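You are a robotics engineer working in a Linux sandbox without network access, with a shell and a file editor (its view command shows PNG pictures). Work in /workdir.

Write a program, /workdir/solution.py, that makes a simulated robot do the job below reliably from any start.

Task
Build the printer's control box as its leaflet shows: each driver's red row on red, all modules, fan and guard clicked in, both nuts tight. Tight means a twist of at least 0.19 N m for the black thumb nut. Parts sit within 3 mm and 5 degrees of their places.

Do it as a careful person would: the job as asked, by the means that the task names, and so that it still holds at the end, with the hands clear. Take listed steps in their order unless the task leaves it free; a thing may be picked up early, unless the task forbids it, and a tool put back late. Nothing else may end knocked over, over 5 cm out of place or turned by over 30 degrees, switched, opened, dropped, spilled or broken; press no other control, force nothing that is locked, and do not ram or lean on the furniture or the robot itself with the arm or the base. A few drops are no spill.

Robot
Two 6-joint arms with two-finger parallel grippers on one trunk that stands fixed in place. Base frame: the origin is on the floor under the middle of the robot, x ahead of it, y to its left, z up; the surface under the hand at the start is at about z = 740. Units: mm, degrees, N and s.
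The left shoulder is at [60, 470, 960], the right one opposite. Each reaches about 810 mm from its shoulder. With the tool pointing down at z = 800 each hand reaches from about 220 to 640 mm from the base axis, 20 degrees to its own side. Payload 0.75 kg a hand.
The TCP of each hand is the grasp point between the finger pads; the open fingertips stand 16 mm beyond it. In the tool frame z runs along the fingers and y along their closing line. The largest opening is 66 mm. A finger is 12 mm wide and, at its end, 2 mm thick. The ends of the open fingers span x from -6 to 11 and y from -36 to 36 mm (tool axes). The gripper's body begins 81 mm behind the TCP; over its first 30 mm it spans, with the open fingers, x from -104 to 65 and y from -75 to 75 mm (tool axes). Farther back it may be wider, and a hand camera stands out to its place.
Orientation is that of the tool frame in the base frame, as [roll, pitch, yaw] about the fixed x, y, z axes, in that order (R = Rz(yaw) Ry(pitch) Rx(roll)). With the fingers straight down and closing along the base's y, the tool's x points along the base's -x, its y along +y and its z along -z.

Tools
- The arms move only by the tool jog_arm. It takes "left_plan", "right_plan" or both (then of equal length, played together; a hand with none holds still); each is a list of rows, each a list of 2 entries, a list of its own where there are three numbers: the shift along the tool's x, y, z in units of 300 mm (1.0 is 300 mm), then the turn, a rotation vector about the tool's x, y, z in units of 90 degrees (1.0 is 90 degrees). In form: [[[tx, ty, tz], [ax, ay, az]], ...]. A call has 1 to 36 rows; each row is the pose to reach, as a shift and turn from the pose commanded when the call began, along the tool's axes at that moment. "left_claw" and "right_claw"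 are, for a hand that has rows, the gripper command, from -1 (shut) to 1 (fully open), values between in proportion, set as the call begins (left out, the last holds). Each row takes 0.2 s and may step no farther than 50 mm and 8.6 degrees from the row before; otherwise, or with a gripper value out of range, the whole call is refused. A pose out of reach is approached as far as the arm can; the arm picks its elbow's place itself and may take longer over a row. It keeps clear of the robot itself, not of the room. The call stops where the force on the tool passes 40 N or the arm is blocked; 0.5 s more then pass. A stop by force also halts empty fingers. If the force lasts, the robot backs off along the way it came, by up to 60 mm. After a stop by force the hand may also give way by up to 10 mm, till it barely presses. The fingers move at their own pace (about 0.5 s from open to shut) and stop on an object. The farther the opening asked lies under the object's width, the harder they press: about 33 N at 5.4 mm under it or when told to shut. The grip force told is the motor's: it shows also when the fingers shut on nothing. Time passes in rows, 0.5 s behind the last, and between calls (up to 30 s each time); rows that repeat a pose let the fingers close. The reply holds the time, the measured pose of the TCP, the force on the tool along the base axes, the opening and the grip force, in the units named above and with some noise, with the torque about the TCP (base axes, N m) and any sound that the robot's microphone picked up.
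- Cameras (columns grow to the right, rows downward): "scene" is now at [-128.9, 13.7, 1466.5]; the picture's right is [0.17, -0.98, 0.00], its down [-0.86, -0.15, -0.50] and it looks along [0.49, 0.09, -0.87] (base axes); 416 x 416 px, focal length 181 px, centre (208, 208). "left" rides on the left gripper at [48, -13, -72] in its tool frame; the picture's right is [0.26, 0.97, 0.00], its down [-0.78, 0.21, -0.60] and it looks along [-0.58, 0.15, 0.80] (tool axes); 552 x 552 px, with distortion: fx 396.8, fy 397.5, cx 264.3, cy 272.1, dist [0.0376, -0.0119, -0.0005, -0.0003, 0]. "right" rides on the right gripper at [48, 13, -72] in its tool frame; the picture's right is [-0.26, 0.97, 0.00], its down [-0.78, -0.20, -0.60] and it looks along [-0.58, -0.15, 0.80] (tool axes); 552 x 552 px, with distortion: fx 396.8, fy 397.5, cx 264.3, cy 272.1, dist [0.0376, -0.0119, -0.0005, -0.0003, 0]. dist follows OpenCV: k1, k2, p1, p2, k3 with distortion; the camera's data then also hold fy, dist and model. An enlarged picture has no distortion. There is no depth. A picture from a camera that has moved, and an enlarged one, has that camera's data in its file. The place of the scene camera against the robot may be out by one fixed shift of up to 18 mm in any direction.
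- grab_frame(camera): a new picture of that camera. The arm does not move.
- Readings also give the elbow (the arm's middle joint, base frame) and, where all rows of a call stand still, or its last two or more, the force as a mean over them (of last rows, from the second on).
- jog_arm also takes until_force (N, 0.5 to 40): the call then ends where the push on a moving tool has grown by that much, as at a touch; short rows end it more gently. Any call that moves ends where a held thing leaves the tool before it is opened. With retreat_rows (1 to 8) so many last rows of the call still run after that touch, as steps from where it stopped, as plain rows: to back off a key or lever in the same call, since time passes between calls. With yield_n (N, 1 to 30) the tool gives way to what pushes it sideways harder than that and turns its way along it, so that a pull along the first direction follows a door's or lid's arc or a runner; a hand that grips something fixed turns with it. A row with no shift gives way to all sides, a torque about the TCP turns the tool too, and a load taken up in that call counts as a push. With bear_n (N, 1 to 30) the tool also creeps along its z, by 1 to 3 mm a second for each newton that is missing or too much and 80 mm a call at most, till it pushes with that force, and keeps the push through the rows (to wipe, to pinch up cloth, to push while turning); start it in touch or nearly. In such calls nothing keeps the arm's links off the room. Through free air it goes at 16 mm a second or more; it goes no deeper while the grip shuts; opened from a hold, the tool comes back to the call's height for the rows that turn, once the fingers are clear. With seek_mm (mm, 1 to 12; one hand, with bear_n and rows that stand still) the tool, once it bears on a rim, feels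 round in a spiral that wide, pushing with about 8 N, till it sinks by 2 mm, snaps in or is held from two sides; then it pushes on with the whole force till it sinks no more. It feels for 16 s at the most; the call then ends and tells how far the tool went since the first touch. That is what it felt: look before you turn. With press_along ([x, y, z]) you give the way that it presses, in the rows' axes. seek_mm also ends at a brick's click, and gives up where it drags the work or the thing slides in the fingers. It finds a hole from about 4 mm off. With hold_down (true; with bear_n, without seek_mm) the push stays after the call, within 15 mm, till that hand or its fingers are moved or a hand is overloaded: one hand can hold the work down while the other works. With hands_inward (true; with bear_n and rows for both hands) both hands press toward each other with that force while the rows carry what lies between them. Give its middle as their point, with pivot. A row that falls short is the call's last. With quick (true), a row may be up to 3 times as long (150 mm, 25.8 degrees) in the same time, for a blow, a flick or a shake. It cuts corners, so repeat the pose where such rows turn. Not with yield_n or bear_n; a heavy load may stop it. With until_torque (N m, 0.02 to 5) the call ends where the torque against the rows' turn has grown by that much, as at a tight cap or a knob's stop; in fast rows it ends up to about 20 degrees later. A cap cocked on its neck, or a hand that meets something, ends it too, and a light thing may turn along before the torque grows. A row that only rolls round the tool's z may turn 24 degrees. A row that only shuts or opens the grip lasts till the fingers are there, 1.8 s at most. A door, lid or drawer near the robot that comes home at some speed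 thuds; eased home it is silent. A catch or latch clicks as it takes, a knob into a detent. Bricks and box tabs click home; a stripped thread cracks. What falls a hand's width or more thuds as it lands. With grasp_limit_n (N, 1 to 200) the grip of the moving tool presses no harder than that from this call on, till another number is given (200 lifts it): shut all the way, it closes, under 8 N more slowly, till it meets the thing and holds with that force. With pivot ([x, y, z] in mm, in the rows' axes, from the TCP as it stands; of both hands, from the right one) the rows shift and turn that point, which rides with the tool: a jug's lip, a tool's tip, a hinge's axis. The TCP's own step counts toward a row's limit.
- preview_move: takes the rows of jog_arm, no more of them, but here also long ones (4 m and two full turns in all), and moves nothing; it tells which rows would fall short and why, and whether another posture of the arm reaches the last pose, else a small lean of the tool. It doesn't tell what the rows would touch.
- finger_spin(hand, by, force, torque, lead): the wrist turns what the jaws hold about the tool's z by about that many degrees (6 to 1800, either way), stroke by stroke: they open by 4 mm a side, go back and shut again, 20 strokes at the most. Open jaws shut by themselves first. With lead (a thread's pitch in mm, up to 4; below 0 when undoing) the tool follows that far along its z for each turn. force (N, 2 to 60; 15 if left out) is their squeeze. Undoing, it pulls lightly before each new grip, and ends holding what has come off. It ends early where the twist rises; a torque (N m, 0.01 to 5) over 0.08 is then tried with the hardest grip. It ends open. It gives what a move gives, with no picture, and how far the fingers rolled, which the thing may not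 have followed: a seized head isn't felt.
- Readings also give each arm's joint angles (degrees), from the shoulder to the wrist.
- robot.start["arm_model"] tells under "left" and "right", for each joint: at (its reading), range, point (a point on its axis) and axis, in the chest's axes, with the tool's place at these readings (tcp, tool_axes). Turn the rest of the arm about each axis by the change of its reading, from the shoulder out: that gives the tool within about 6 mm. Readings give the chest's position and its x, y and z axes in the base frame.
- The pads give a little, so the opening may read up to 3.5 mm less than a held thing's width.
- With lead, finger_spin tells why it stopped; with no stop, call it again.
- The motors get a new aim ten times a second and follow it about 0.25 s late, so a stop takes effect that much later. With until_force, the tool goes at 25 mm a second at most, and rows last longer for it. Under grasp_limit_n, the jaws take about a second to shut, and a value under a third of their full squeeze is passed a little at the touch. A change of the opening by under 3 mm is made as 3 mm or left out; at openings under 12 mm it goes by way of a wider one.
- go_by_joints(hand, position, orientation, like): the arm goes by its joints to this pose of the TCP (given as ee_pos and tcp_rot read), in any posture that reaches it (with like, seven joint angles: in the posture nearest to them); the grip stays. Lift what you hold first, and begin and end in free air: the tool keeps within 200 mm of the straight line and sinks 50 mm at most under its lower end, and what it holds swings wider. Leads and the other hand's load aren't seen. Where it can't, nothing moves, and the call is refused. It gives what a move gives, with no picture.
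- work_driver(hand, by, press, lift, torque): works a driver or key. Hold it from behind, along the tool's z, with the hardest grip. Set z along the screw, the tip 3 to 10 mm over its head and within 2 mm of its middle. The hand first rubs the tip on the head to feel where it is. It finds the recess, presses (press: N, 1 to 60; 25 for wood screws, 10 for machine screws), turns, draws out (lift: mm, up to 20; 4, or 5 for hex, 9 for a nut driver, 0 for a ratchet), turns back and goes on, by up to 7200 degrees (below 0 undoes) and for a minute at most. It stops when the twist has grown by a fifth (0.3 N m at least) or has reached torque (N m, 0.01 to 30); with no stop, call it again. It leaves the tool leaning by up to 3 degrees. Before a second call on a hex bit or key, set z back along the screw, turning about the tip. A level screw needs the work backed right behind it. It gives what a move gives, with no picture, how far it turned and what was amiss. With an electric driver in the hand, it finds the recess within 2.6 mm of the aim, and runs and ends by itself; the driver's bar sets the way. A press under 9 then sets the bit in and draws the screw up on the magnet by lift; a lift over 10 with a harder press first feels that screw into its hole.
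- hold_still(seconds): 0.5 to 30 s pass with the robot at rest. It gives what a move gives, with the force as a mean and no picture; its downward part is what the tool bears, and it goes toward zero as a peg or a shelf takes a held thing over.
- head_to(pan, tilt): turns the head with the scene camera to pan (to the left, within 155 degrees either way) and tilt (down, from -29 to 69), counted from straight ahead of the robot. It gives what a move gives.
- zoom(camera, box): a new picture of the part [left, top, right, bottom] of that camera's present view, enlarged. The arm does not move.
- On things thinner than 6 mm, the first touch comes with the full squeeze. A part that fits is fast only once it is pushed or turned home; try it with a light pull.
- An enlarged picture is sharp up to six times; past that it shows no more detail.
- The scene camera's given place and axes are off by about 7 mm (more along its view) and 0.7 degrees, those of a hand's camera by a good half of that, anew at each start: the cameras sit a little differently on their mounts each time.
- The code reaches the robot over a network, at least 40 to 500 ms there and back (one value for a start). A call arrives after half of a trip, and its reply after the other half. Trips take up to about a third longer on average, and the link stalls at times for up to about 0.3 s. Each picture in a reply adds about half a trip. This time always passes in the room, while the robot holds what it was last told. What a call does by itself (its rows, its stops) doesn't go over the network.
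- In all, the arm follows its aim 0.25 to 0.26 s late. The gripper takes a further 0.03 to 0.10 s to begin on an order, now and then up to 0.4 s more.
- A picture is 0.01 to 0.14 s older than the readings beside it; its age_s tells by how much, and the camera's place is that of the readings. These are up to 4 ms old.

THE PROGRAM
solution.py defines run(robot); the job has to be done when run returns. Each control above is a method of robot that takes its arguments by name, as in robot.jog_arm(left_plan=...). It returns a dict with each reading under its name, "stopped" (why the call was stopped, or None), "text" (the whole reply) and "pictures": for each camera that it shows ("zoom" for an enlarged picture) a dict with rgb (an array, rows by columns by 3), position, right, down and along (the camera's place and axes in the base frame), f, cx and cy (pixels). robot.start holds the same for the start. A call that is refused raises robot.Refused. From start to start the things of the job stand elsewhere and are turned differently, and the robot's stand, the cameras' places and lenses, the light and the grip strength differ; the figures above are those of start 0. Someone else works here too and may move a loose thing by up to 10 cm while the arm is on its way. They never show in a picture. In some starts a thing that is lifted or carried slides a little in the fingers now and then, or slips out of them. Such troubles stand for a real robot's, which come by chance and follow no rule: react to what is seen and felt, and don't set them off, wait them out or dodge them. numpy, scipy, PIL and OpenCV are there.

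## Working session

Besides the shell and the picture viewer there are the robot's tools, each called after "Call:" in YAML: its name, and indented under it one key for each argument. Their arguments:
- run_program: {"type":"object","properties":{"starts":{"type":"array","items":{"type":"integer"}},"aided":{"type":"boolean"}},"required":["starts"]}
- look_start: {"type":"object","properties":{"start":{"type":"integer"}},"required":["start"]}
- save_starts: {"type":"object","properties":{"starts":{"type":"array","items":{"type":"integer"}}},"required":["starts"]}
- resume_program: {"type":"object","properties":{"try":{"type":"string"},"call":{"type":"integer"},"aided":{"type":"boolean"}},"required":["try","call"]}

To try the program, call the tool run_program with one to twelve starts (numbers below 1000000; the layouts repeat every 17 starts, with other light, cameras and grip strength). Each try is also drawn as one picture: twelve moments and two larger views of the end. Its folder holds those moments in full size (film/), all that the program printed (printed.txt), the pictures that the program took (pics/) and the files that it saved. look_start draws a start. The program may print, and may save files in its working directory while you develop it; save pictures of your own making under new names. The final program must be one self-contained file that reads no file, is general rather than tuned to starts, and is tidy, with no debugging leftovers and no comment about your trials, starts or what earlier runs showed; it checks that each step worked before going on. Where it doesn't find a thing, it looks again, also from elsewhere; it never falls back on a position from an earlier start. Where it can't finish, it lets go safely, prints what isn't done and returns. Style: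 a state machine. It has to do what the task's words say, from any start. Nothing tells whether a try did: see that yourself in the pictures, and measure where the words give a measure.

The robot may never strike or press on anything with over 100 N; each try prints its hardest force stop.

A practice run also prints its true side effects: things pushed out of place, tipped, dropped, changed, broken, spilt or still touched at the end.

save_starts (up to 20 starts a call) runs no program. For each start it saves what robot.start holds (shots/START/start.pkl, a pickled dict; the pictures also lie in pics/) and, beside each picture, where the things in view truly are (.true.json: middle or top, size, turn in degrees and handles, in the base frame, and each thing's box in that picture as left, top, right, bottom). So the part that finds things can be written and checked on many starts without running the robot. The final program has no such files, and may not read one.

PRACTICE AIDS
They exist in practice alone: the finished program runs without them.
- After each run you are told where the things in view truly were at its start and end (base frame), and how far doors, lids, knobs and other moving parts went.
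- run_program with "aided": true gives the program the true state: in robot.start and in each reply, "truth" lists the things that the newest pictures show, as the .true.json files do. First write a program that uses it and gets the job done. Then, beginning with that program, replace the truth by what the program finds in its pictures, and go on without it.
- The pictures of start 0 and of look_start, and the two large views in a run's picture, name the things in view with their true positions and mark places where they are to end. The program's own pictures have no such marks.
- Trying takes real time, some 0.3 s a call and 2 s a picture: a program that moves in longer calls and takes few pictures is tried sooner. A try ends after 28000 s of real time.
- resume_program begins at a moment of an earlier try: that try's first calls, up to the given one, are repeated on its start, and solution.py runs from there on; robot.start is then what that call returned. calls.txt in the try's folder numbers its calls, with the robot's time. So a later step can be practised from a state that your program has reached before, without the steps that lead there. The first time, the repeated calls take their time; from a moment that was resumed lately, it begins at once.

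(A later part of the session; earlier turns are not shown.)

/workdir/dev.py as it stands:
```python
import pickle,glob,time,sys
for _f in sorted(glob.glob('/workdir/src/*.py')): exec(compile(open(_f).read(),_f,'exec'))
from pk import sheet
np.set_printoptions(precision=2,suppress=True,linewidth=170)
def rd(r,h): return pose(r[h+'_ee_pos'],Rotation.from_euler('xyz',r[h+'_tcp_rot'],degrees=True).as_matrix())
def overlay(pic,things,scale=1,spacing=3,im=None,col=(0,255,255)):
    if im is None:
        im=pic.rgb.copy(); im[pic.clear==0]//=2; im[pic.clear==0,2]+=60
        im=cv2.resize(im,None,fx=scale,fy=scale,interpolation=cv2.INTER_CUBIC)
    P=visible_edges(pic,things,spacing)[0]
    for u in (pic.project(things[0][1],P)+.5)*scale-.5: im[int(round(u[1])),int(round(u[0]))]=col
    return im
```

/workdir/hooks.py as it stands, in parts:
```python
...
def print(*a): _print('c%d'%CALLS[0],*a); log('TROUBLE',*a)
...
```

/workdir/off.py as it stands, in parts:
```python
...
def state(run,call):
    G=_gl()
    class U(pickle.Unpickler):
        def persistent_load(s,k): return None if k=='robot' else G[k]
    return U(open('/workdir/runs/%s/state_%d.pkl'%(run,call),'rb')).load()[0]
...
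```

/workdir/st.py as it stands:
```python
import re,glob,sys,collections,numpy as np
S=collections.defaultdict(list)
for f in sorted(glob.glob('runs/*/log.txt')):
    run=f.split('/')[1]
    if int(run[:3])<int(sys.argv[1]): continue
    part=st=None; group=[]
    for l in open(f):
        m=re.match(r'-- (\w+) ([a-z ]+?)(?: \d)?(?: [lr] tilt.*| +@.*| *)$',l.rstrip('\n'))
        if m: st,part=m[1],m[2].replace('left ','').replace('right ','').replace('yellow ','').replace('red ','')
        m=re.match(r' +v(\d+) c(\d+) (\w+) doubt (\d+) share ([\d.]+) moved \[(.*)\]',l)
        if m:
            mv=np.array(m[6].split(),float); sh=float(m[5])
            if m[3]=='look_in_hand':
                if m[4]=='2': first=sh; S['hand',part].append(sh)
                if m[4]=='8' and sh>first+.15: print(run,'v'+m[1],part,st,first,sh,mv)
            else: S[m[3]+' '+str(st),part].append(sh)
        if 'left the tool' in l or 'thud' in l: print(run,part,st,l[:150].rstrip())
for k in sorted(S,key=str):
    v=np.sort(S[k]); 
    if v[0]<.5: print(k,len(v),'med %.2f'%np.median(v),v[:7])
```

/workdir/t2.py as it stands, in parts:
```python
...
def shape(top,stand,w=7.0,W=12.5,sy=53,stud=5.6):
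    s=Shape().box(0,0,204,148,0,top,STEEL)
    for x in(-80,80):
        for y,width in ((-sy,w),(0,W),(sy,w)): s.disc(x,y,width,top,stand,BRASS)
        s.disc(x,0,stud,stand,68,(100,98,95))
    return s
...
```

Call:
run_program:
  starts: [102,103,104,105,107,108]

```text
start 102: the program ran to its end; ended at 2096 s after 981 calls; force stops 0; side effects: none; picture: runs/060_start102/film.png
truly, at the start (base frame, mm): steel base plate middle [487.0, 72.0, 775.0], turned -87.0 degrees; main board middle [472.0, 343.0, 766.0], turned -94.0 degrees; vented hood middle [635.0, 305.0, 772.0], turned -86.0 degrees; spacer sleeve middle [614.0, -47.0, 766.0], turned 107.0 degrees; spacer sleeve middle [630.0, -97.0, 766.0], turned 107.0 degrees; motor driver middle [478.0, -81.0, 761.0], turned -69.0 degrees; motor driver middle [492.0, -118.0, 761.0], turned -69.0 degrees; motor driver middle [507.0, -155.0, 761.0], turned -69.0 degrees; motor driver middle [521.0, -193.0, 761.0], turned -69.0 degrees; motor driver middle [478.0, -209.0, 761.0], turned -69.0 degrees; radio module middle [435.0, -97.0, 757.0], turned -69.0 degrees; heat sink middle [449.0, -135.0, 758.0], turned -69.0 degrees; heater relay middle [464.0, -172.0, 759.0], turned -69.0 degrees; terminal block middle [392.0, -114.0, 759.0], turned -69.0 degrees; terminal block middle [406.0, -151.0, 759.0], turned -69.0 degrees; red blade fuse middle [421.0, -188.0, 760.0], turned -69.0 degrees
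truly, at the end (base frame, mm): steel base plate middle [298.0, 47.0, 775.0], turned -86.0 degrees; main board middle [298.0, 46.0, 770.0], turned -86.0 degrees; vented hood middle [298.0, 47.0, 780.0], turned -87.0 degrees; spacer sleeve middle [303.0, -33.0, 780.0], turned 151.0 degrees; spacer sleeve middle [293.0, 127.0, 780.0], turned 150.0 degrees; motor driver middle [336.0, 107.0, 774.0], turned -85.0 degrees; terminal block middle [252.0, 105.0, 772.0], turned -86.0 degrees; terminal block middle [254.0, 73.0, 772.0], turned -86.0 degrees; red blade fuse middle [259.0, 12.0, 772.0], turned -86.0 degrees; cooling fan middle [298.0, 47.0, 813.0], turned 94.0 degrees; fan guard middle [298.0, 47.0, 821.0], turned -176.0 degrees; black thumb nut middle [293.0, 127.0, 810.0], turned 131.0 degrees; black thumb nut middle [303.0, -33.0, 810.0], turned 86.0 degrees; poppy pane middle [434.0, -430.0, 792.0], turned -90.0 degrees; poppy pane middle [470.0, -430.0, 792.0], turned -90.0 degrees; poppy pane middle [506.0, -430.0, 792.0], turned -90.0 degrees
c981 The control box is built.
done 2159s

start 103: the program ran to its end; ended at 1752 s after 868 calls; force stops 0; side effects: cb hood is still touched; picture: runs/060_start103/film.png
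truly, at the start (base frame, mm): steel base plate middle [476.0, 78.0, 775.0], turned -82.0 degrees; main board middle [401.0, 328.0, 766.0], turned -122.0 degrees; vented hood middle [681.0, 307.0, 772.0], turned -99.0 degrees; spacer sleeve middle [629.0, -37.0, 766.0], turned 77.0 degrees; motor driver middle [455.0, -81.0, 761.0], turned -59.0 degrees; motor driver middle [496.0, -150.0, 761.0], turned -59.0 degrees; motor driver middle [516.0, -184.0, 761.0], turned -59.0 degrees; motor driver middle [477.0, -208.0, 761.0], turned -59.0 degrees; radio module middle [415.0, -105.0, 757.0], turned -59.0 degrees; heat sink middle [436.0, -139.0, 758.0], turned -59.0 degrees; heater relay middle [456.0, -173.0, 759.0], turned -59.0 degrees; terminal block middle [376.0, -128.0, 759.0], turned -59.0 degrees; terminal block middle [396.0, -163.0, 759.0], turned -59.0 degrees; red blade fuse middle [417.0, -197.0, 760.0], turned -59.0 degrees; yellow blade fuse middle [437.0, -231.0, 760.0], turned -59.0 degrees; cooling fan middle [618.0, 140.0, 750.0], turned -93.0 degrees
truly, at the end (base frame, mm): steel base plate middle [301.0, 42.0, 775.0], turned -82.0 degrees; main board middle [301.0, 41.0, 770.0], turned -82.0 degrees; vented hood middle [246.0, 39.0, 837.0], turned -98.0 degrees; spacer sleeve middle [312.0, -38.0, 780.0], turned 133.0 degrees; radio module middle [296.0, 82.0, 769.0], turned -82.0 degrees; heat sink middle [301.0, 41.0, 771.0], turned -82.0 degrees; terminal block middle [251.0, 97.0, 772.0], turned -82.0 degrees; cooling fan middle [618.0, 140.0, 750.0], turned -93.0 degrees; fan guard middle [622.0, 78.0, 745.0], turned -86.0 degrees; poppy pane middle [434.0, -430.0, 792.0], turned -90.0 degrees; poppy pane middle [470.0, -430.0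, 792.0], turned -90.0 degrees; board rest middle [401.0, 328.0, 747.0], turned -122.0 degrees; poppy pane middle [506.0, -430.0, 792.0], turned -90.0 degrees; lantern base middle [485.0, -590.0, 760.0], turned -90.0 degrees; folded yellow t-shirt middle [382.0, 785.0, 771.0], turned -89.0 degrees; panel rack middle [485.0, -430.0, 750.0], turned -90.0 degrees
c601 hood: it is not seen in the fingers
c632 hood: it is not seen in the fingers
c663 hood: it is not seen in the fingers
c694 hood: it is not seen in the fingers
c725 hood: it is not seen in the fingers
c756 hood: it is not seen in the fingers
c787 hood: it is not seen in the fingers
c818 hood: it is not seen in the fingers
c848 hood: the left arm was stopped in row 9 (left hand): the held thing left the tool; the commanded pose is now the measured one
c851 Giving up: the hood is lost.
c868 Not done: hood, left nut, right nut, fan, fan guard.
done 1646s

start 104: the program ran to its end; ended at 2420 s after 1095 calls; force stops 0; side effects: none; picture: runs/060_start104/film.png
truly, at the start (base frame, mm): steel base plate middle [450.0, 79.0, 775.0], turned -88.0 degrees; main board middle [448.0, 350.0, 766.0], turned -95.0 degrees; vented hood middle [627.0, 304.0, 772.0], turned -90.0 degrees; spacer sleeve middle [633.0, -17.0, 766.0], turned 89.0 degrees; spacer sleeve middle [632.0, -69.0, 766.0], turned 89.0 degrees; motor driver middle [503.0, -100.0, 761.0], turned -81.0 degrees; motor driver middle [510.0, -139.0, 761.0], turned -81.0 degrees; motor driver middle [516.0, -179.0, 761.0], turned -81.0 degrees; motor driver middle [523.0, -218.0, 761.0], turned -81.0 degrees; motor driver middle [477.0, -226.0, 761.0], turned -81.0 degrees; radio module middle [458.0, -107.0, 757.0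], turned -81.0 degrees; heat sink middle [464.0, -147.0, 758.0], turned -81.0 degrees; heater relay middle [471.0, -186.0, 759.0], turned -81.0 degrees; terminal block middle [412.0, -115.0, 759.0], turned -81.0 degrees; terminal block middle [419.0, -154.0, 759.0], turned -81.0 degrees; red blade fuse middle [426.0, -194.0, 760.0], turned -81.0 degrees
truly, at the end (base frame, mm): steel base plate middle [296.0, 47.0, 775.0], turned -83.0 degrees; main board middle [296.0, 46.0, 770.0], turned -82.0 degrees; vented hood middle [295.0, 47.0, 780.0], turned -83.0 degrees; spacer sleeve middle [306.0, -32.0, 780.0], turned 175.0 degrees; spacer sleeve middle [287.0, 126.0, 780.0], turned 146.0 degrees; radio module middle [291.0, 87.0, 769.0], turned -82.0 degrees; heat sink middle [296.0, 46.0, 771.0], turned -82.0 degrees; terminal block middle [246.0, 102.0, 772.0], turned -82.0 degrees; terminal block middle [251.0, 70.0, 772.0], turned -83.0 degrees; cooling fan middle [474.0, 119.0, 750.0], turned -30.0 degrees; fan guard middle [598.0, 80.0, 745.0], turned -86.0 degrees; poppy pane middle [433.0, -430.0, 792.0], turned -90.0 degrees; poppy pane middle [469.0, -430.0, 792.0], turned -90.0 degrees; poppy pane middle [505.0, -430.0, 792.0], turned -90.0 degrees; lantern base middle [485.0, -590.0, 760.0], turned -90.0 degrees; panel rack middle [485.0, -430.0, 750.0], turned -90.0 degrees
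c1078 Giving up: the fan does not go in.
c1095 Not done: fan, fan guard.
done 2911s

start 105: the program ran to its end; ended at 241 s after 100 calls; force stops 0; side effects: none; picture: runs/060_start105/film.png
truly, at the start (base frame, mm): steel base plate middle [448.0, 73.0, 775.0], turned -100.0 degrees; main board middle [360.0, 321.0, 766.0], turned -87.0 degrees; vented hood middle [694.0, 314.0, 772.0], turned -99.0 degrees; spacer sleeve middle [574.0, -34.0, 766.0], turned 94.0 degrees; motor driver middle [426.0, -91.0, 761.0], turned -81.0 degrees; motor driver middle [432.0, -130.0, 761.0], turned -81.0 degrees; motor driver middle [438.0, -170.0, 761.0], turned -81.0 degrees; motor driver middle [445.0, -209.0, 761.0], turned -81.0 degrees; motor driver middle [399.0, -216.0, 761.0], turned -81.0 degrees; radio module middle [380.0, -98.0, 757.0], turned -81.0 degrees; heat sink middle [387.0, -137.0, 758.0], turned -81.0 degrees; heater relay middle [393.0, -177.0, 759.0], turned -81.0 degrees; terminal block middle [335.0, -105.0, 759.0], turned -81.0 degrees; terminal block middle [341.0, -145.0, 759.0], turned -81.0 degrees; red blade fuse middle [348.0, -184.0, 760.0], turned -81.0 degrees; yellow blade fuse middle [354.0, -224.0, 760.0], turned -81.0 degrees
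truly, at the end (base frame, mm): steel base plate middle [448.0, 73.0, 775.0], turned -100.0 degrees; main board middle [365.0, 322.0, 766.0], turned -88.0 degrees; vented hood middle [694.0, 314.0, 772.0], turned -99.0 degrees; spacer sleeve middle [574.0, -34.0, 766.0], turned 94.0 degrees; motor driver middle [426.0, -91.0, 761.0], turned -81.0 degrees; motor driver middle [432.0, -130.0, 761.0], turned -81.0 degrees; radio module middle [380.0, -98.0, 757.0], turned -81.0 degrees; heat sink middle [387.0, -137.0, 758.0], turned -81.0 degrees; terminal block middle [335.0, -105.0, 759.0], turned -81.0 degrees; cooling fan middle [621.0, 143.0, 750.0], turned -119.0 degrees; fan guard middle [613.0, 44.0, 745.0], turned -114.0 degrees; poppy pane middle [434.0, -430.0, 792.0], turned -90.0 degrees; poppy pane middle [470.0, -430.0, 792.0], turned -90.0 degrees; poppy pane middle [506.0, -430.0, 792.0], turned -90.0 degrees; lantern base middle [485.0, -590.0, 760.0], turned -90.0 degrees; folded yellow t-shirt middle [382.0, 785.0, 771.0], turned -89.0 degrees
c82 main board: the left arm was stopped in row 7 (left hand): the held thing left the tool; the commanded pose is now the measured one
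c85 Giving up: the main board is lost.
c100 Not done: main board, driver 1, driver 2, driver 3, driver 4, driver 5, heater relay, heat sink, radio module, yellow fuse, red fuse, left terminal block, right terminal block, left sleeve, right sleeve, hood, left nut, right nut, fan, fan guard.
done 203s

start 107: the program ran to its end; ended at 1924 s after 950 calls; force stops 0; side effects: none; picture: runs/060_start107/film.png
truly, at the start (base frame, mm): steel base plate middle [471.0, 76.0, 775.0], turned -96.0 degrees; main board middle [455.0, 333.0, 766.0], turned -91.0 degrees; vented hood middle [642.0, 315.0, 772.0], turned -90.0 degrees; spacer sleeve middle [608.0, -30.0, 766.0], turned 107.0 degrees; spacer sleeve middle [623.0, -79.0, 766.0], turned 107.0 degrees; motor driver middle [530.0, -77.0, 761.0], turned -88.0 degrees; motor driver middle [534.0, -197.0, 761.0], turned -88.0 degrees; motor driver middle [488.0, -199.0, 761.0], turned -88.0 degrees; radio module middle [484.0, -79.0, 757.0], turned -88.0 degrees; heat sink middle [485.0, -119.0, 758.0], turned -88.0 degrees; heater relay middle [487.0, -159.0, 759.0], turned -88.0 degrees; terminal block middle [438.0, -80.0, 759.0], turned -88.0 degrees; terminal block middle [439.0, -120.0, 759.0], turned -88.0 degrees; red blade fuse middle [441.0, -160.0, 760.0], turned -88.0 degrees; yellow blade fuse middle [442.0, -200.0, 760.0], turned -88.0 degrees; cooling fan middle [607.0, 137.0, 750.0], turned -109.0 degrees
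truly, at the end (base frame, mm): steel base plate middle [299.0, 24.0, 775.0], turned -85.0 degrees; main board middle [299.0, 23.0, 770.0], turned -85.0 degrees; vented hood middle [299.0, 23.0, 780.0], turned -85.0 degrees; spacer sleeve middle [305.0, -56.0, 780.0], turned 152.0 degrees; spacer sleeve middle [292.0, 104.0, 780.0], turned 151.0 degrees; motor driver middle [335.0, 84.0, 774.0], turned -84.0 degrees; terminal block middle [254.0, 49.0, 772.0], turned -84.0 degrees; red blade fuse middle [260.0, -11.0, 772.0], turned -85.0 degrees; cooling fan middle [299.0, 23.0, 813.0], turned -176.0 degrees; fan guard middle [299.0, 23.0, 821.0], turned -86.0 degrees; black thumb nut middle [306.0, -56.0, 810.0], turned 139.0 degrees; black thumb nut middle [292.0, 103.0, 810.0], turned 121.0 degrees; poppy pane middle [433.0, -430.0, 792.0], turned -90.0 degrees; poppy pane middle [469.0, -430.0, 792.0], turned -90.0 degrees; poppy pane middle [505.0, -430.0, 792.0], turned -90.0 degrees; lantern base middle [485.0, -590.0, 760.0], turned -90.0 degrees
c950 The control box is built.
done 2009s

start 108: the program ran to its end; ended at 1214 s after 567 calls; force stops 0; side effects: none; picture: runs/060_start108/film.png
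truly, at the start (base frame, mm): steel base plate middle [448.0, 78.0, 775.0], turned -97.0 degrees; main board middle [499.0, 356.0, 766.0], turned -93.0 degrees; vented hood middle [685.0, 329.0, 772.0], turned -75.0 degrees; spacer sleeve middle [619.0, -53.0, 766.0], turned 79.0 degrees; motor driver middle [462.0, -115.0, 761.0], turned -64.0 degrees; motor driver middle [479.0, -151.0, 761.0], turned -64.0 degrees; motor driver middle [497.0, -187.0, 761.0], turned -64.0 degrees; motor driver middle [514.0, -223.0, 761.0], turned -64.0 degrees; motor driver middle [473.0, -243.0, 761.0], turned -64.0 degrees; radio module middle [420.0, -135.0, 757.0], turned -64.0 degrees; heat sink middle [438.0, -171.0, 758.0], turned -64.0 degrees; heater relay middle [455.0, -207.0, 759.0], turned -64.0 degrees; terminal block middle [379.0, -156.0, 759.0], turned -64.0 degrees; terminal block middle [396.0, -192.0, 759.0], turned -64.0 degrees; red blade fuse middle [414.0, -228.0, 760.0], turned -64.0 degrees; yellow blade fuse middle [431.0, -264.0, 760.0], turned -64.0 degrees
truly, at the end (base frame, mm): steel base plate middle [304.0, 58.0, 775.0], turned -96.0 degrees; main board middle [304.0, 58.0, 770.0], turned -95.0 degrees; vented hood middle [684.0, 328.0, 772.0], turned -78.0 degrees; spacer sleeve middle [296.0, -21.0, 780.0], turned 51.0 degrees; radio module middle [308.0, 99.0, 769.0], turned -95.0 degrees; heat sink middle [304.0, 58.0, 771.0], turned -94.0 degrees; terminal block middle [268.0, 124.0, 772.0], turned -95.0 degrees; cooling fan middle [574.0, 142.0, 750.0], turned -103.0 degrees; fan guard middle [583.0, 37.0, 745.0], turned -99.0 degrees; poppy pane middle [433.0, -430.0, 792.0], turned -90.0 degrees; poppy pane middle [469.0, -430.0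, 792.0], turned -90.0 degrees; poppy pane middle [505.0, -430.0, 792.0], turned -90.0 degrees; lantern base middle [485.0, -590.0, 760.0], turned -90.0 degrees; folded yellow t-shirt middle [382.0, 785.0, 771.0], turned -89.0 degrees; panel rack middle [485.0, -430.0, 750.0], turned -90.0 degrees; poppy pane middle [537.0, -430.0, 792.0], turned -90.0 degrees
c547 hood: the left arm was stopped in row 7 (left hand): the held thing left the tool; the commanded pose is now the measured one
c550 Giving up: the hood is lost.
c567 Not done: hood, left nut, right nut, fan, fan guard.
done 1022s
```

```bash
cd /workdir; python st.py 60; ./L 060_start105 | tail -32 | cut -c1-200; ./L 060_start108 | awk '/^-- approach hood/{p=1} p' | cut -c1-200 | head -60
```

```text
060_start103 v217 hood offer 0.23 0.45 [ 9.12  0.72 -4.66 -1.01  9.85 -0.28]
060_start103 v235 hood offer 0.2 0.43 [10.82  0.44 -5.31 -0.77 11.81 -0.39]
060_start103 v253 hood offer 0.19 0.44 [ 8.91  0.95 -4.85 -1.17  9.58 -0.19]
060_start103 v271 hood offer 0.04 0.33 [12.07  0.61 -6.49 -0.87 12.99 -0.14]
060_start103 v283 hood offer 0.06 0.25 [13.25  0.79 -9.89  0.68 13.21  1.58]
060_start103 v286 hood recover 0.06 0.23 [13.1   0.7  -9.7   0.66 12.56  1.75]
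060_start103 v307 hood offer 0.07 0.35 [11.42  1.3  -6.95 -1.51 13.01  0.19]
060_start103 v319 hood offer 0.07 0.24 [12.22  0.68 -8.09  0.37 11.    1.74]
060_start103 v335 hood offer 0.07 0.24 [12.88  1.05 -9.11  0.21 12.31  1.78]
060_start103 hood offer    <848 jog_arm> stopped in row 9 (left hand): the held thing left the tool; the commanded pose is now the measured one
060_start103 hood offer TROUBLE hood: the left arm was stopped in row 9 (left hand): the held thing left the tool; the commanded pose is now the measured one
060_start105 main board grasp    <82 jog_arm> stopped in row 7 (left hand): the held thing left the tool; the commanded pose is now the measured one
060_start105 main board grasp TROUBLE main board: the left arm was stopped in row 7 (left hand): the held thing left the tool; the commanded pose is now the measured one
060_start108 hood grasp    <547 jog_arm> stopped in row 7 (left hand): the held thing left the tool; the commanded pose is now the measured one
060_start108 hood grasp TROUBLE hood: the left arm was stopped in row 7 (left hand): the held thing left the tool; the commanded pose is now the measured one
('calibrate begin', 'main board') 132 med 0.68 [0.44 0.45 0.45 0.47 0.48 0.49 0.49]
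('hand', 'fan') 29 med 0.65 [0.3  0.57 0.57 0.6  0.6  0.61 0.61]
('hand', 'heater relay') 16 med 0.63 [0.42 0.45 0.46 0.52 0.56 0.57 0.62]
('hand', 'hood') 65 med 0.42 [0.02 0.03 0.03 0.04 0.05 0.05 0.06]
('hand', 'main board') 28 med 0.53 [0.16 0.44 0.45 0.47 0.47 0.47 0.5 ]
('hand', 'sleeve') 68 med 0.79 [0.17 0.22 0.23 0.31 0.33 0.44 0.46]
('hand', 'terminal block') 31 med 0.53 [0.43 0.46 0.47 0.48 0.48 0.49 0.49]
('look approach', 'fuse') 20 med 0.64 [0.48 0.49 0.53 0.54 0.55 0.57 0.58]
('look approach', 'hood') 29 med 0.60 [0.45 0.51 0.51 0.55 0.55 0.55 0.55]
('look approach', 'nut') 25 med 0.60 [0.43 0.45 0.45 0.47 0.53 0.55 0.56]
('look offer', 'fan') 18 med 0.71 [0.47 0.56 0.57 0.58 0.6  0.61 0.62]
('look preview', 'main board') 6 med 0.56 [0.49 0.53 0.56 0.57 0.62 0.64]
('look retake', 'nut') 50 med 0.76 [0.05 0.05 0.64 0.65 0.65 0.66 0.66]
('release release', 'sleeve') 10 med 0.59 [0.29 0.34 0.4  0.52 0.57 0.61 0.67]
('retake retake', 'nut') 49 med 0.46 [0.07 0.43 0.43 0.43 0.43 0.44 0.44]
== state refind at call 85
-- refind main board 
TROUBLE Giving up: the main board is lost.
-- give_up main board 
 c87 l rest F[1 1 -4] gap 29.9/0
 c88 l move err [-0.53 0.1 0.16 0.04 0.06 0.4] F[-0 -0 -9] gap 29.9/0
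-- set_down main board 
-- carry main board 
 c89 l move err [0.91 -0.69 1.55 -0.28 -0.57 0.01] proud [0.75 1.05 51.64] F[2 -1 6] gap 29.9/0
== state offer at call 89
-- offer main board 
 c90 l move err [0.84 0.33 0.6 0.2 -0.04 0.03] proud [-10.69 -1.67 22.33] F[-8 6 4] gap 29.9/0
 v26 c91 look_in_hand doubt 2 share 0.16 moved [3.99 1.6 1.33 -0.64 5.71 -1.19] 0.6s
 v27 c91 look_in_hand doubt 3 share 0.17 moved [3.69 2.21 4.34 -0.11 4.44 -1.02] 0.4s
 v28 c91 look_in_hand doubt 8 share 0.16 moved [4.1 2.05 4.35 0.41 4.57 -1.18] 0.7s
 c92 l slide [0.56 -5.02 -11.65] proud [-4.93 -1.76 10.44] F[-8 6 6] gap 29.9/0
 c93 l slide [1.18 -2.05 -5.75] proud [-3.24 -0.19 5.27] F[-6 6 5] gap 29.9/0
 c94 l slide [-0.03 -1.92 -3.78] proud [-1.52 -0.84 1] F[-7 5 5] gap 29.9/0
 c95 l slide [0.78 -1.01 -1.3] proud [-0.38 0.43 -0.69] F[-8 6 4] gap 29.9/0
 c95 l close_in miss [-0.4 -0.41 0.39] askew [0.21 0.01 0.3] proud [-0.38 0.43 -0.69] F[-8 6 4] gap 29.9/0
-- lower main board 
 c96 l slide [-0 -0 -2.5] proud [0.21 1.3 -2.25] F[-5 4 8] gap 30.3/0
-- release main board 
 c97 l rest proud [0.21 1.4 -2.25] F[1 -2 -0] gap 29.9/0
 c98 l claw 29.9 proud [0.17 1.4 -2.25] F[2 -1 -1] gap 30.3/0
 c99 l move err [-1.23 -0.08 -1.26 0.07 0.54 -0.26] F[-1 1 -10] gap 29.9/0
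== state choose at call 99
-- choose main board @200s
-- finish main board 
 c100 l move err [-1.71 -0.44 -0.44 -0.08 -0.19 0.23] F[1 0 -6] gap 29.9/0
-- report main board 
TROUBLE Not done: main board, driver 1, driver 2, driver 3, driver 4, driver 5, heater relay, heat sink, radio module, yellow fuse, red fuse, left terminal block, right terminal block, left sleeve, ri
-- approach hood l tilt 24 
 c539 l move err [1.68 -2.72 1.65 -0.67 -0.36 -0.08] F[-12 2 0] gap 59.0/0
 v190 c540 look doubt 20 share 0.64 moved [5.83 0.55 -3 -0.01 0.39 -0.98] 0.8s
 c541 l move err [1.31 -1 1.17 0.13 0.18 -0.01] F[-18 6 2] gap 59.0/0
 v191 c542 look doubt 3 share 0.45 moved [0.2 0.62 -3.32 0.29 0.37 0.22] 0.7s
-- grasp hood 
 c543 l slide [2.24 -4.02 -12.48] F[-18 6 2] gap 59.0/0
 c544 l slide [1.8 -1.07 -6.9] F[-18 6 1] gap 59.0/0
 c545 l slide [0.34 -1.21 -3.63] F[-18 6 3] gap 58.8/0
 c546 l rest F[17 -5 -0] gap 46.4/32
 <547 jog_arm> stopped in row 7 (left hand): the held thing left the tool; the commanded pose is now the measured one
 c547 l move err [0.51 -1.49 3.77 -0.46 -0.51 -0.19] F[-1 -0 0] gap 0.0/23
TROUBLE hood: the left arm was stopped in row 7 (left hand): the held thing left the tool; the commanded pose is now the measured one
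== state recover at call 547
-- recover hood 
 c548 l rest F[9 -3 -6] gap 0.0/24
 c549 l claw 59.4 F[15 -6 -4] gap 59.0/0
 c550 l move err [1.96 -0.25 16.76 -0.56 -1.75 0.07] F[1 0 -8] gap 59.0/0
== state refind at call 550
-- refind hood 
TROUBLE Giving up: the hood is lost.
-- give_up hood 
 c552 l rest F[11 -3 2] gap 59.0/0
 c553 l move err [0.19 -0.31 1.21 0 -0 -0.07] F[0 -0 -7] gap 59.0/0
-- set_down hood 
-- carry hood 
 c554 l move err [-0.72 -0.75 -2.93 -0.1 0.4 0.08] proud [0.21 -1.67 46.74] F[3 -1 4] gap 59.0/0
== state offer at call 554
-- offer hood 
 c555 l move err [0.95 0.33 0.73 0.35 -0.35 -0.08] proud [-10.67 -1.65 22.39] F[-18 7 1] gap 59.0/0
 v193 c556 look_in_hand doubt 2 share 0.03 moved [-0.76 0.1 -0.11 0.21 1.94 -0.04] 1.3s
 v194 c556 look_in_hand doubt 3 share 0.08 moved [-6.48 -0.18 -2.89 -0.3 -3.62 1.52] 1.2s
 v195 c556 look_in_hand doubt 8 share 0.10 moved [2.57 -0.29 4.06 -2.5 -7.26 2.27] 0.9s
 c557 l slide [1.14 -4.87 -11.76] proud [-5.55 -1.68 10.69] F[-12 4 2] gap 59.0/0
 c558 l slide [1.46 -2.43 -6.04] proud [-2.59 -2.08 4.7] F[-18 6 2] gap 59.0/0
 c559 l slide [1.93 -0.8 -3.23] proud [-1.3 0.1 1.51] F[-18 6 2] gap 59.0/0
 c560 l slide [-0.03 -0.86 -1.82] proud [-0.28 -0.51 0.31] F[-18 6 3] gap 59.0/0
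 c560 l close_in miss [0.56 -0.14 -0.61] askew [0.24 -0.26 -0.31] proud [-0.28 -0.51 0.31] F[-18 6 3] gap 59.0/0
-- lower hood 
 c561 l slide [-0 -0 -2.5] proud [0.55 0.49 0.12] F[-16 6 5] gap 59.0/0
-- release hood 
 c562 l rest proud [0.52 -0.41 1.41] F[1 -0 0] gap 59.0/0
 c563 l claw 59.4 proud [1.58 -0.02 1.54] F[7 -4 0] gap 59.0/0
 c564 l move err [0.19 -1.03 1.38 -0.28 -0.05 -0.22] F[-0 0 -6] gap 59.0/0
== state choose at call 564
-- choose hood @1018s
-- finish hood 
 c565 l move err [-0.43 -0.69 0.35 -0.01 0.54 0.11] F[3 -1 -6] gap 59.0/0
 c566 r rest F[5 -2 5] gap 27.8/0
 c567 r claw 59.4 F[0 0 -0] gap 59.8/0
-- report hood 
TROUBLE Not done: hood, left nut, right nut, fan, fan guard.
```

```bash
cd /workdir && ./L 060_start103 | awk '/^-- approach hood/{p=1} p' | grep -v -E "^== state"| cut -c1-170 | head -92
```

```text
-- approach hood l tilt 24 
 c549 l move err [0.23 -0.65 0.39 0.11 -0.05 0.08] F[-16 4 -0] gap 59.7/0
 v184 c550 look doubt 20 share 0.71 moved [-13.73 0.05 -2.33 0.07 0.03 2.41] 0.6s
-- choose hood @962s
-- preview hood 
 c551 l move err [-2.78 0.31 1.2 -0.19 0.05 -0.22] F[-4 14 0] gap 65.6/0
 v185 c552 look doubt 10 share 0.69 moved [0.26 -0.09 2.14 -0.07 0.1 0.03] 0.5s
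-- approach hood l tilt 21 
 c553 l move err [-0.14 -1.07 0.11 -0.02 -0.1 0.03] F[-16 4 -1] gap 59.7/0
 v186 c554 look doubt 20 share 0.70 moved [-0.04 -0.1 -2.31 0.02 0.07 -0.18] 0.5s
 c555 l move err [-0.05 -2.11 0.06 0.01 0.1 -0.27] F[-19 6 2] gap 59.7/0
 v187 c556 look doubt 3 share 0.55 moved [0.45 -0.12 -2.43 0.16 0.01 0.22] 0.6s
-- grasp hood 
 c557 l slide [4.04 -3.34 -11.18] F[-18 6 3] gap 59.7/0
 c558 l slide [1.55 -2.76 -5.96] F[-18 7 3] gap 59.7/0
 c559 l slide [0.89 -1.44 -3.83] F[-18 6 4] gap 59.7/0
 c560 l rest F[0 0 -2] gap 46.4/34
 c561 l move err [-2.37 0.46 -5.52 0.1 0.7 -0] F[-0 0 -9] gap 46.4/33
 v188 c562 look_in_hand doubt 2 share 0.44 moved [-0.48 0.09 -0.08 -0.07 0.01 -0] 0.8s
 v189 c562 look_in_hand doubt 3 share 0.44 moved [-0.53 0.13 -0 -0.11 -0.02 -0.02] 0.9s
 v190 c562 look_in_hand doubt 8 share 0.44 moved [-0.53 0.13 -0 -0.11 -0.02 -0.02] 0.8s
-- carry hood 
 c563 l move err [-0.06 -0.95 2.31 -0.44 -0.72 -0.78] F[1 -4 6] gap 46.4/33
 v191 c564 look_in_hand doubt 2 share 0.43 moved [1.09 0.54 -0.46 -0.47 1.65 0.11] 1.0s
 v192 c564 look_in_hand doubt 3 share 0.43 moved [1.71 0.48 -0.55 -0.45 1.7 0.09] 0.6s
 v193 c564 look_in_hand doubt 8 share 0.43 moved [1.75 0.47 -0.61 -0.42 1.72 0.1] 0.7s
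-- offer hood 
 c565 l move err [-2.68 0.19 -3.54 0.44 0.04 0.47] proud [3.31 5.61 28.57] F[1 -2 3] gap 46.4/33
 v194 c566 look_in_hand doubt 2 share 0.15 moved [1.64 0.75 0.37 0.07 -0.52 1.38] 0.9s
 v195 c566 look_in_hand doubt 3 share 0.47 moved [6.14 0.25 -2.8 -0.03 6.31 0.34] 0.7s
 v196 c566 look_in_hand doubt 8 share 0.17 moved [0.78 0.74 0.92 0.44 -2.95 2.33] 0.7s
 c567 l slide [5.46 0.87 -7.71] proud [3.32 2.34 21.26] F[0 -1 3] gap 46.4/33
 c568 l slide [-0.42 1.75 -6.16] proud [1.73 3.3 15.91] F[1 -2 3] gap 46.4/33
 c569 l slide [-2.4 0.66 -4] proud [-0.39 3.13 11.57] F[1 -3 3] gap 46.4/33
 c570 l slide [-2.63 -1.06 -1.47] proud [0.15 0.82 10.12] F[1 -2 4] gap 46.4/33
 c570 l close_in miss [-0.84 0.03 -0.02] askew [-0.3 6.04 0.3] proud [0.15 0.82 10.12] F[1 -2 4] gap 46.4/33
-- enter hood 
 c571 l wiggle 3.5 proud [0.61 2.06 9.06] F[-2 4 4] gap 46.4/32
-- retry hood 
-- back_off hood 
 c572 l rest proud [0.46 1.73 9.1] F[0 -2 -2] gap 46.4/33
 c573 l move err [0.4 -0.14 -0.75 0.05 0.16 -0.01] proud [0.57 1.87 27.66] F[1 -3 -10] gap 46.4/33
-- put_back hood 
-- carry hood 
 c574 l move err [0.66 2.84 -0.33 -0.12 0 0.17] proud [-2.9 0.23 49.36] F[2 -2 4] gap 46.4/34
-- offer hood 
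 c575 l move err [0.77 1.22 0.48 -0.02 0.03 0.04] proud [-9.21 -6.58 22.15] F[-16 5 1] gap 46.4/33
 v197 c576 look_in_hand doubt 2 share 0.45 moved [0 -0.06 0.16 -0.07 -0.04 -0.13] 0.5s
 v198 c576 look_in_hand doubt 3 share 0.45 moved [-0.09 -0.02 0.3 -0.15 -0.07 -0.17] 0.4s
 v199 c576 look_in_hand doubt 8 share 0.45 moved [-0.08 -0.02 0.3 -0.15 -0.07 -0.17] 0.7s
 c577 l slide [1.87 -5.14 -11.34] proud [-5.16 -3.82 11.27] F[-16 5 2] gap 46.4/33
 c578 l slide [1.42 -3.23 -6.58] proud [-2.12 -2.8 3.6] F[-16 6 2] gap 46.4/33
 c579 l slide [1.7 -1.38 -2.11] proud [-0.74 1.36 2.7] F[-18 6 1] gap 46.4/33
 c580 l slide [-1.72 -0.13 -3] proud [-0.64 3.28 3.25] F[3 0 3] gap 46.4/33
 c580 l close_in miss [-3.34 -0.14 -3.55] askew [-0.07 -0.67 0.43] proud [-0.64 3.28 3.25] F[3 0 3] gap 46.4/33
-- lower hood 
 c581 l slide [-0 -0 -2.75] proud [-0.08 2.68 1.07] F[-3 1 5] gap 46.4/33
 c582 l slide [-0 -0 -2.5] proud [-0.19 3.89 1.05] F[2 -0 5] gap 46.4/33
-- release hood 
 c583 l rest proud [0.06 2.56 1.57] F[-10 4 -3] gap 46.4/33
 c584 l claw 59.4 proud [-0.66 2.99 1.94] F[-5 2 -2] gap 59.4/0
 c585 l move err [0.72 -0.26 2.85 -0.05 0.24 0.05] F[-0 1 -7] gap 59.4/0
-- choose hood @1025s
-- preview hood 
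 c586 l move err [-0.99 0.39 -1.74 -0.07 -0.5 0.03] F[-3 14 -1] gap 65.9/0
 v200 c587 look doubt 10 share 0.69 moved [-0.26 0.26 2.23 -0.05 0.21 -0.07] 1.0s
-- approach hood l tilt 24 
 c588 l move err [0.16 -1.73 -1.83 0.01 0 -0.06] F[-16 4 -0] gap 59.1/0
 v201 c589 look doubt 20 share 0.73 moved [-1.25 1.11 -0.16 0.05 0.06 -0.37] 0.7s
 c590 l move err [-0.2 -1.36 -1.09 0.11 0.48 -0.24] F[-18 4 2] gap 59.1/0
 v202 c591 look doubt 3 share 0.57 moved [0.42 0.12 -0.36 0.23 0.04 0.31] 0.7s
-- grasp hood 
 c592 l slide [4.23 -3.9 -10.08] F[-18 6 3] gap 59.1/0
 c593 l slide [0.83 -1.86 -6.35] F[-17 6 3] gap 59.1/0
 c594 l slide [1.19 -2.53 -4.11] F[-12 4 2] gap 59.1/0
 c595 l rest F[16 -5 2] gap 46.4/34
 c596 l move err [-1.53 0.1 -5.58 -0.08 0.33 -0.01] F[-0 -0 -9] gap 46.4/33
 v203 c597 look_in_hand doubt 2 share 0.43 moved [-0.71 0.04 0.01 -0.07 -0.04 -0.07] 0.5s
 v204 c597 look_in_hand doubt 3 share 0.43 moved [-0.79 0.08 0.13 -0.12 -0.07 -0.08] 0.4s
 v205 c597 look_in_hand doubt 8 share 0.43 moved [-0.79 0.08 0.13 -0.13 -0.07 -0.09] 0.6s
-- carry hood 
 c598 l move err [0.12 -0.56 2.48 0.04 -0.78 -0.31] F[1 -1 7] gap 46.4/33
 v206 c599 look_in_hand doubt 2 share 0.42 moved [0.47 0.31 -0.43 -0.28 1.18 -0.01] 0.7s
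 v207 c599 look_in_hand doubt 3 share 0.42 moved [1.36 0.29 -0.68 -0.21 1.3 0.04] 0.6s
 v208 c599 look_in_hand doubt 8 share 0.42 moved [1.38 0.27 -0.72 -0.19 1.3 0.05] 0.9s
-- offer hood 
 c600 l move err [-2.5 0.1 -3.55 -0.01 0.32 0.12] proud [4.35 5.26 28.55] F[1 -2 3] gap 46.4/33
 v209 c601 look_in_hand doubt 2 share 0.20 moved [0.89 0.43 0.44 0.44 -1.78 0.69] 1.1s
 v210 c601 look_in_hand doubt 3 share 0.20 moved [0.5 -0.16 0.83 0.15 -2.86 0.83] 1.5s
 v211 c601 look_in_hand doubt 8 share 0.15 moved [4.95 0.85 -2.38 1.07 0.48 2.88] 1.5s
TROUBLE hood: it is not seen in the fingers
-- recover hood 
```

```bash
cd /workdir && python - <<'E'
from off import *
import cv2
r='060_start103'
ims=[cv2.imread('runs/%s/v%03d.jpg'%(r,i)) for i in (185,191,195)]
f=cv2.imread('runs/%s/film.png'%r); print(f.shape)
f=cv2.resize(f,(1656,int(f.shape[0]*1656/f.shape[1])),interpolation=cv2.INTER_AREA)
cv2.imwrite('pics/m.png',np.vstack([np.hstack(ims),f]))
j=state(r,564); print(j.arm.tool, j.hood.pose, j.plate.pose)
E
```

```text
(1000, 1280, 3)
[[ -0.92  -0.13   0.36 257.88]
 [ -0.13   0.99   0.04  55.44]
 [ -0.36  -0.01  -0.93 906.62]
 [  0.     0.     0.     1.  ]] [[  0.14   0.99   0.02 260.15]
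 [ -0.99   0.14   0.01  55.43]
 [  0.    -0.02   1.   831.86]
 [  0.     0.     0.     1.  ]] [[  0.15   0.99   0.   309.3 ]
 [ -0.99   0.15   0.    45.94]
 [  0.    -0.     1.   742.14]
 [  0.     0.     0.     1.  ]]
```

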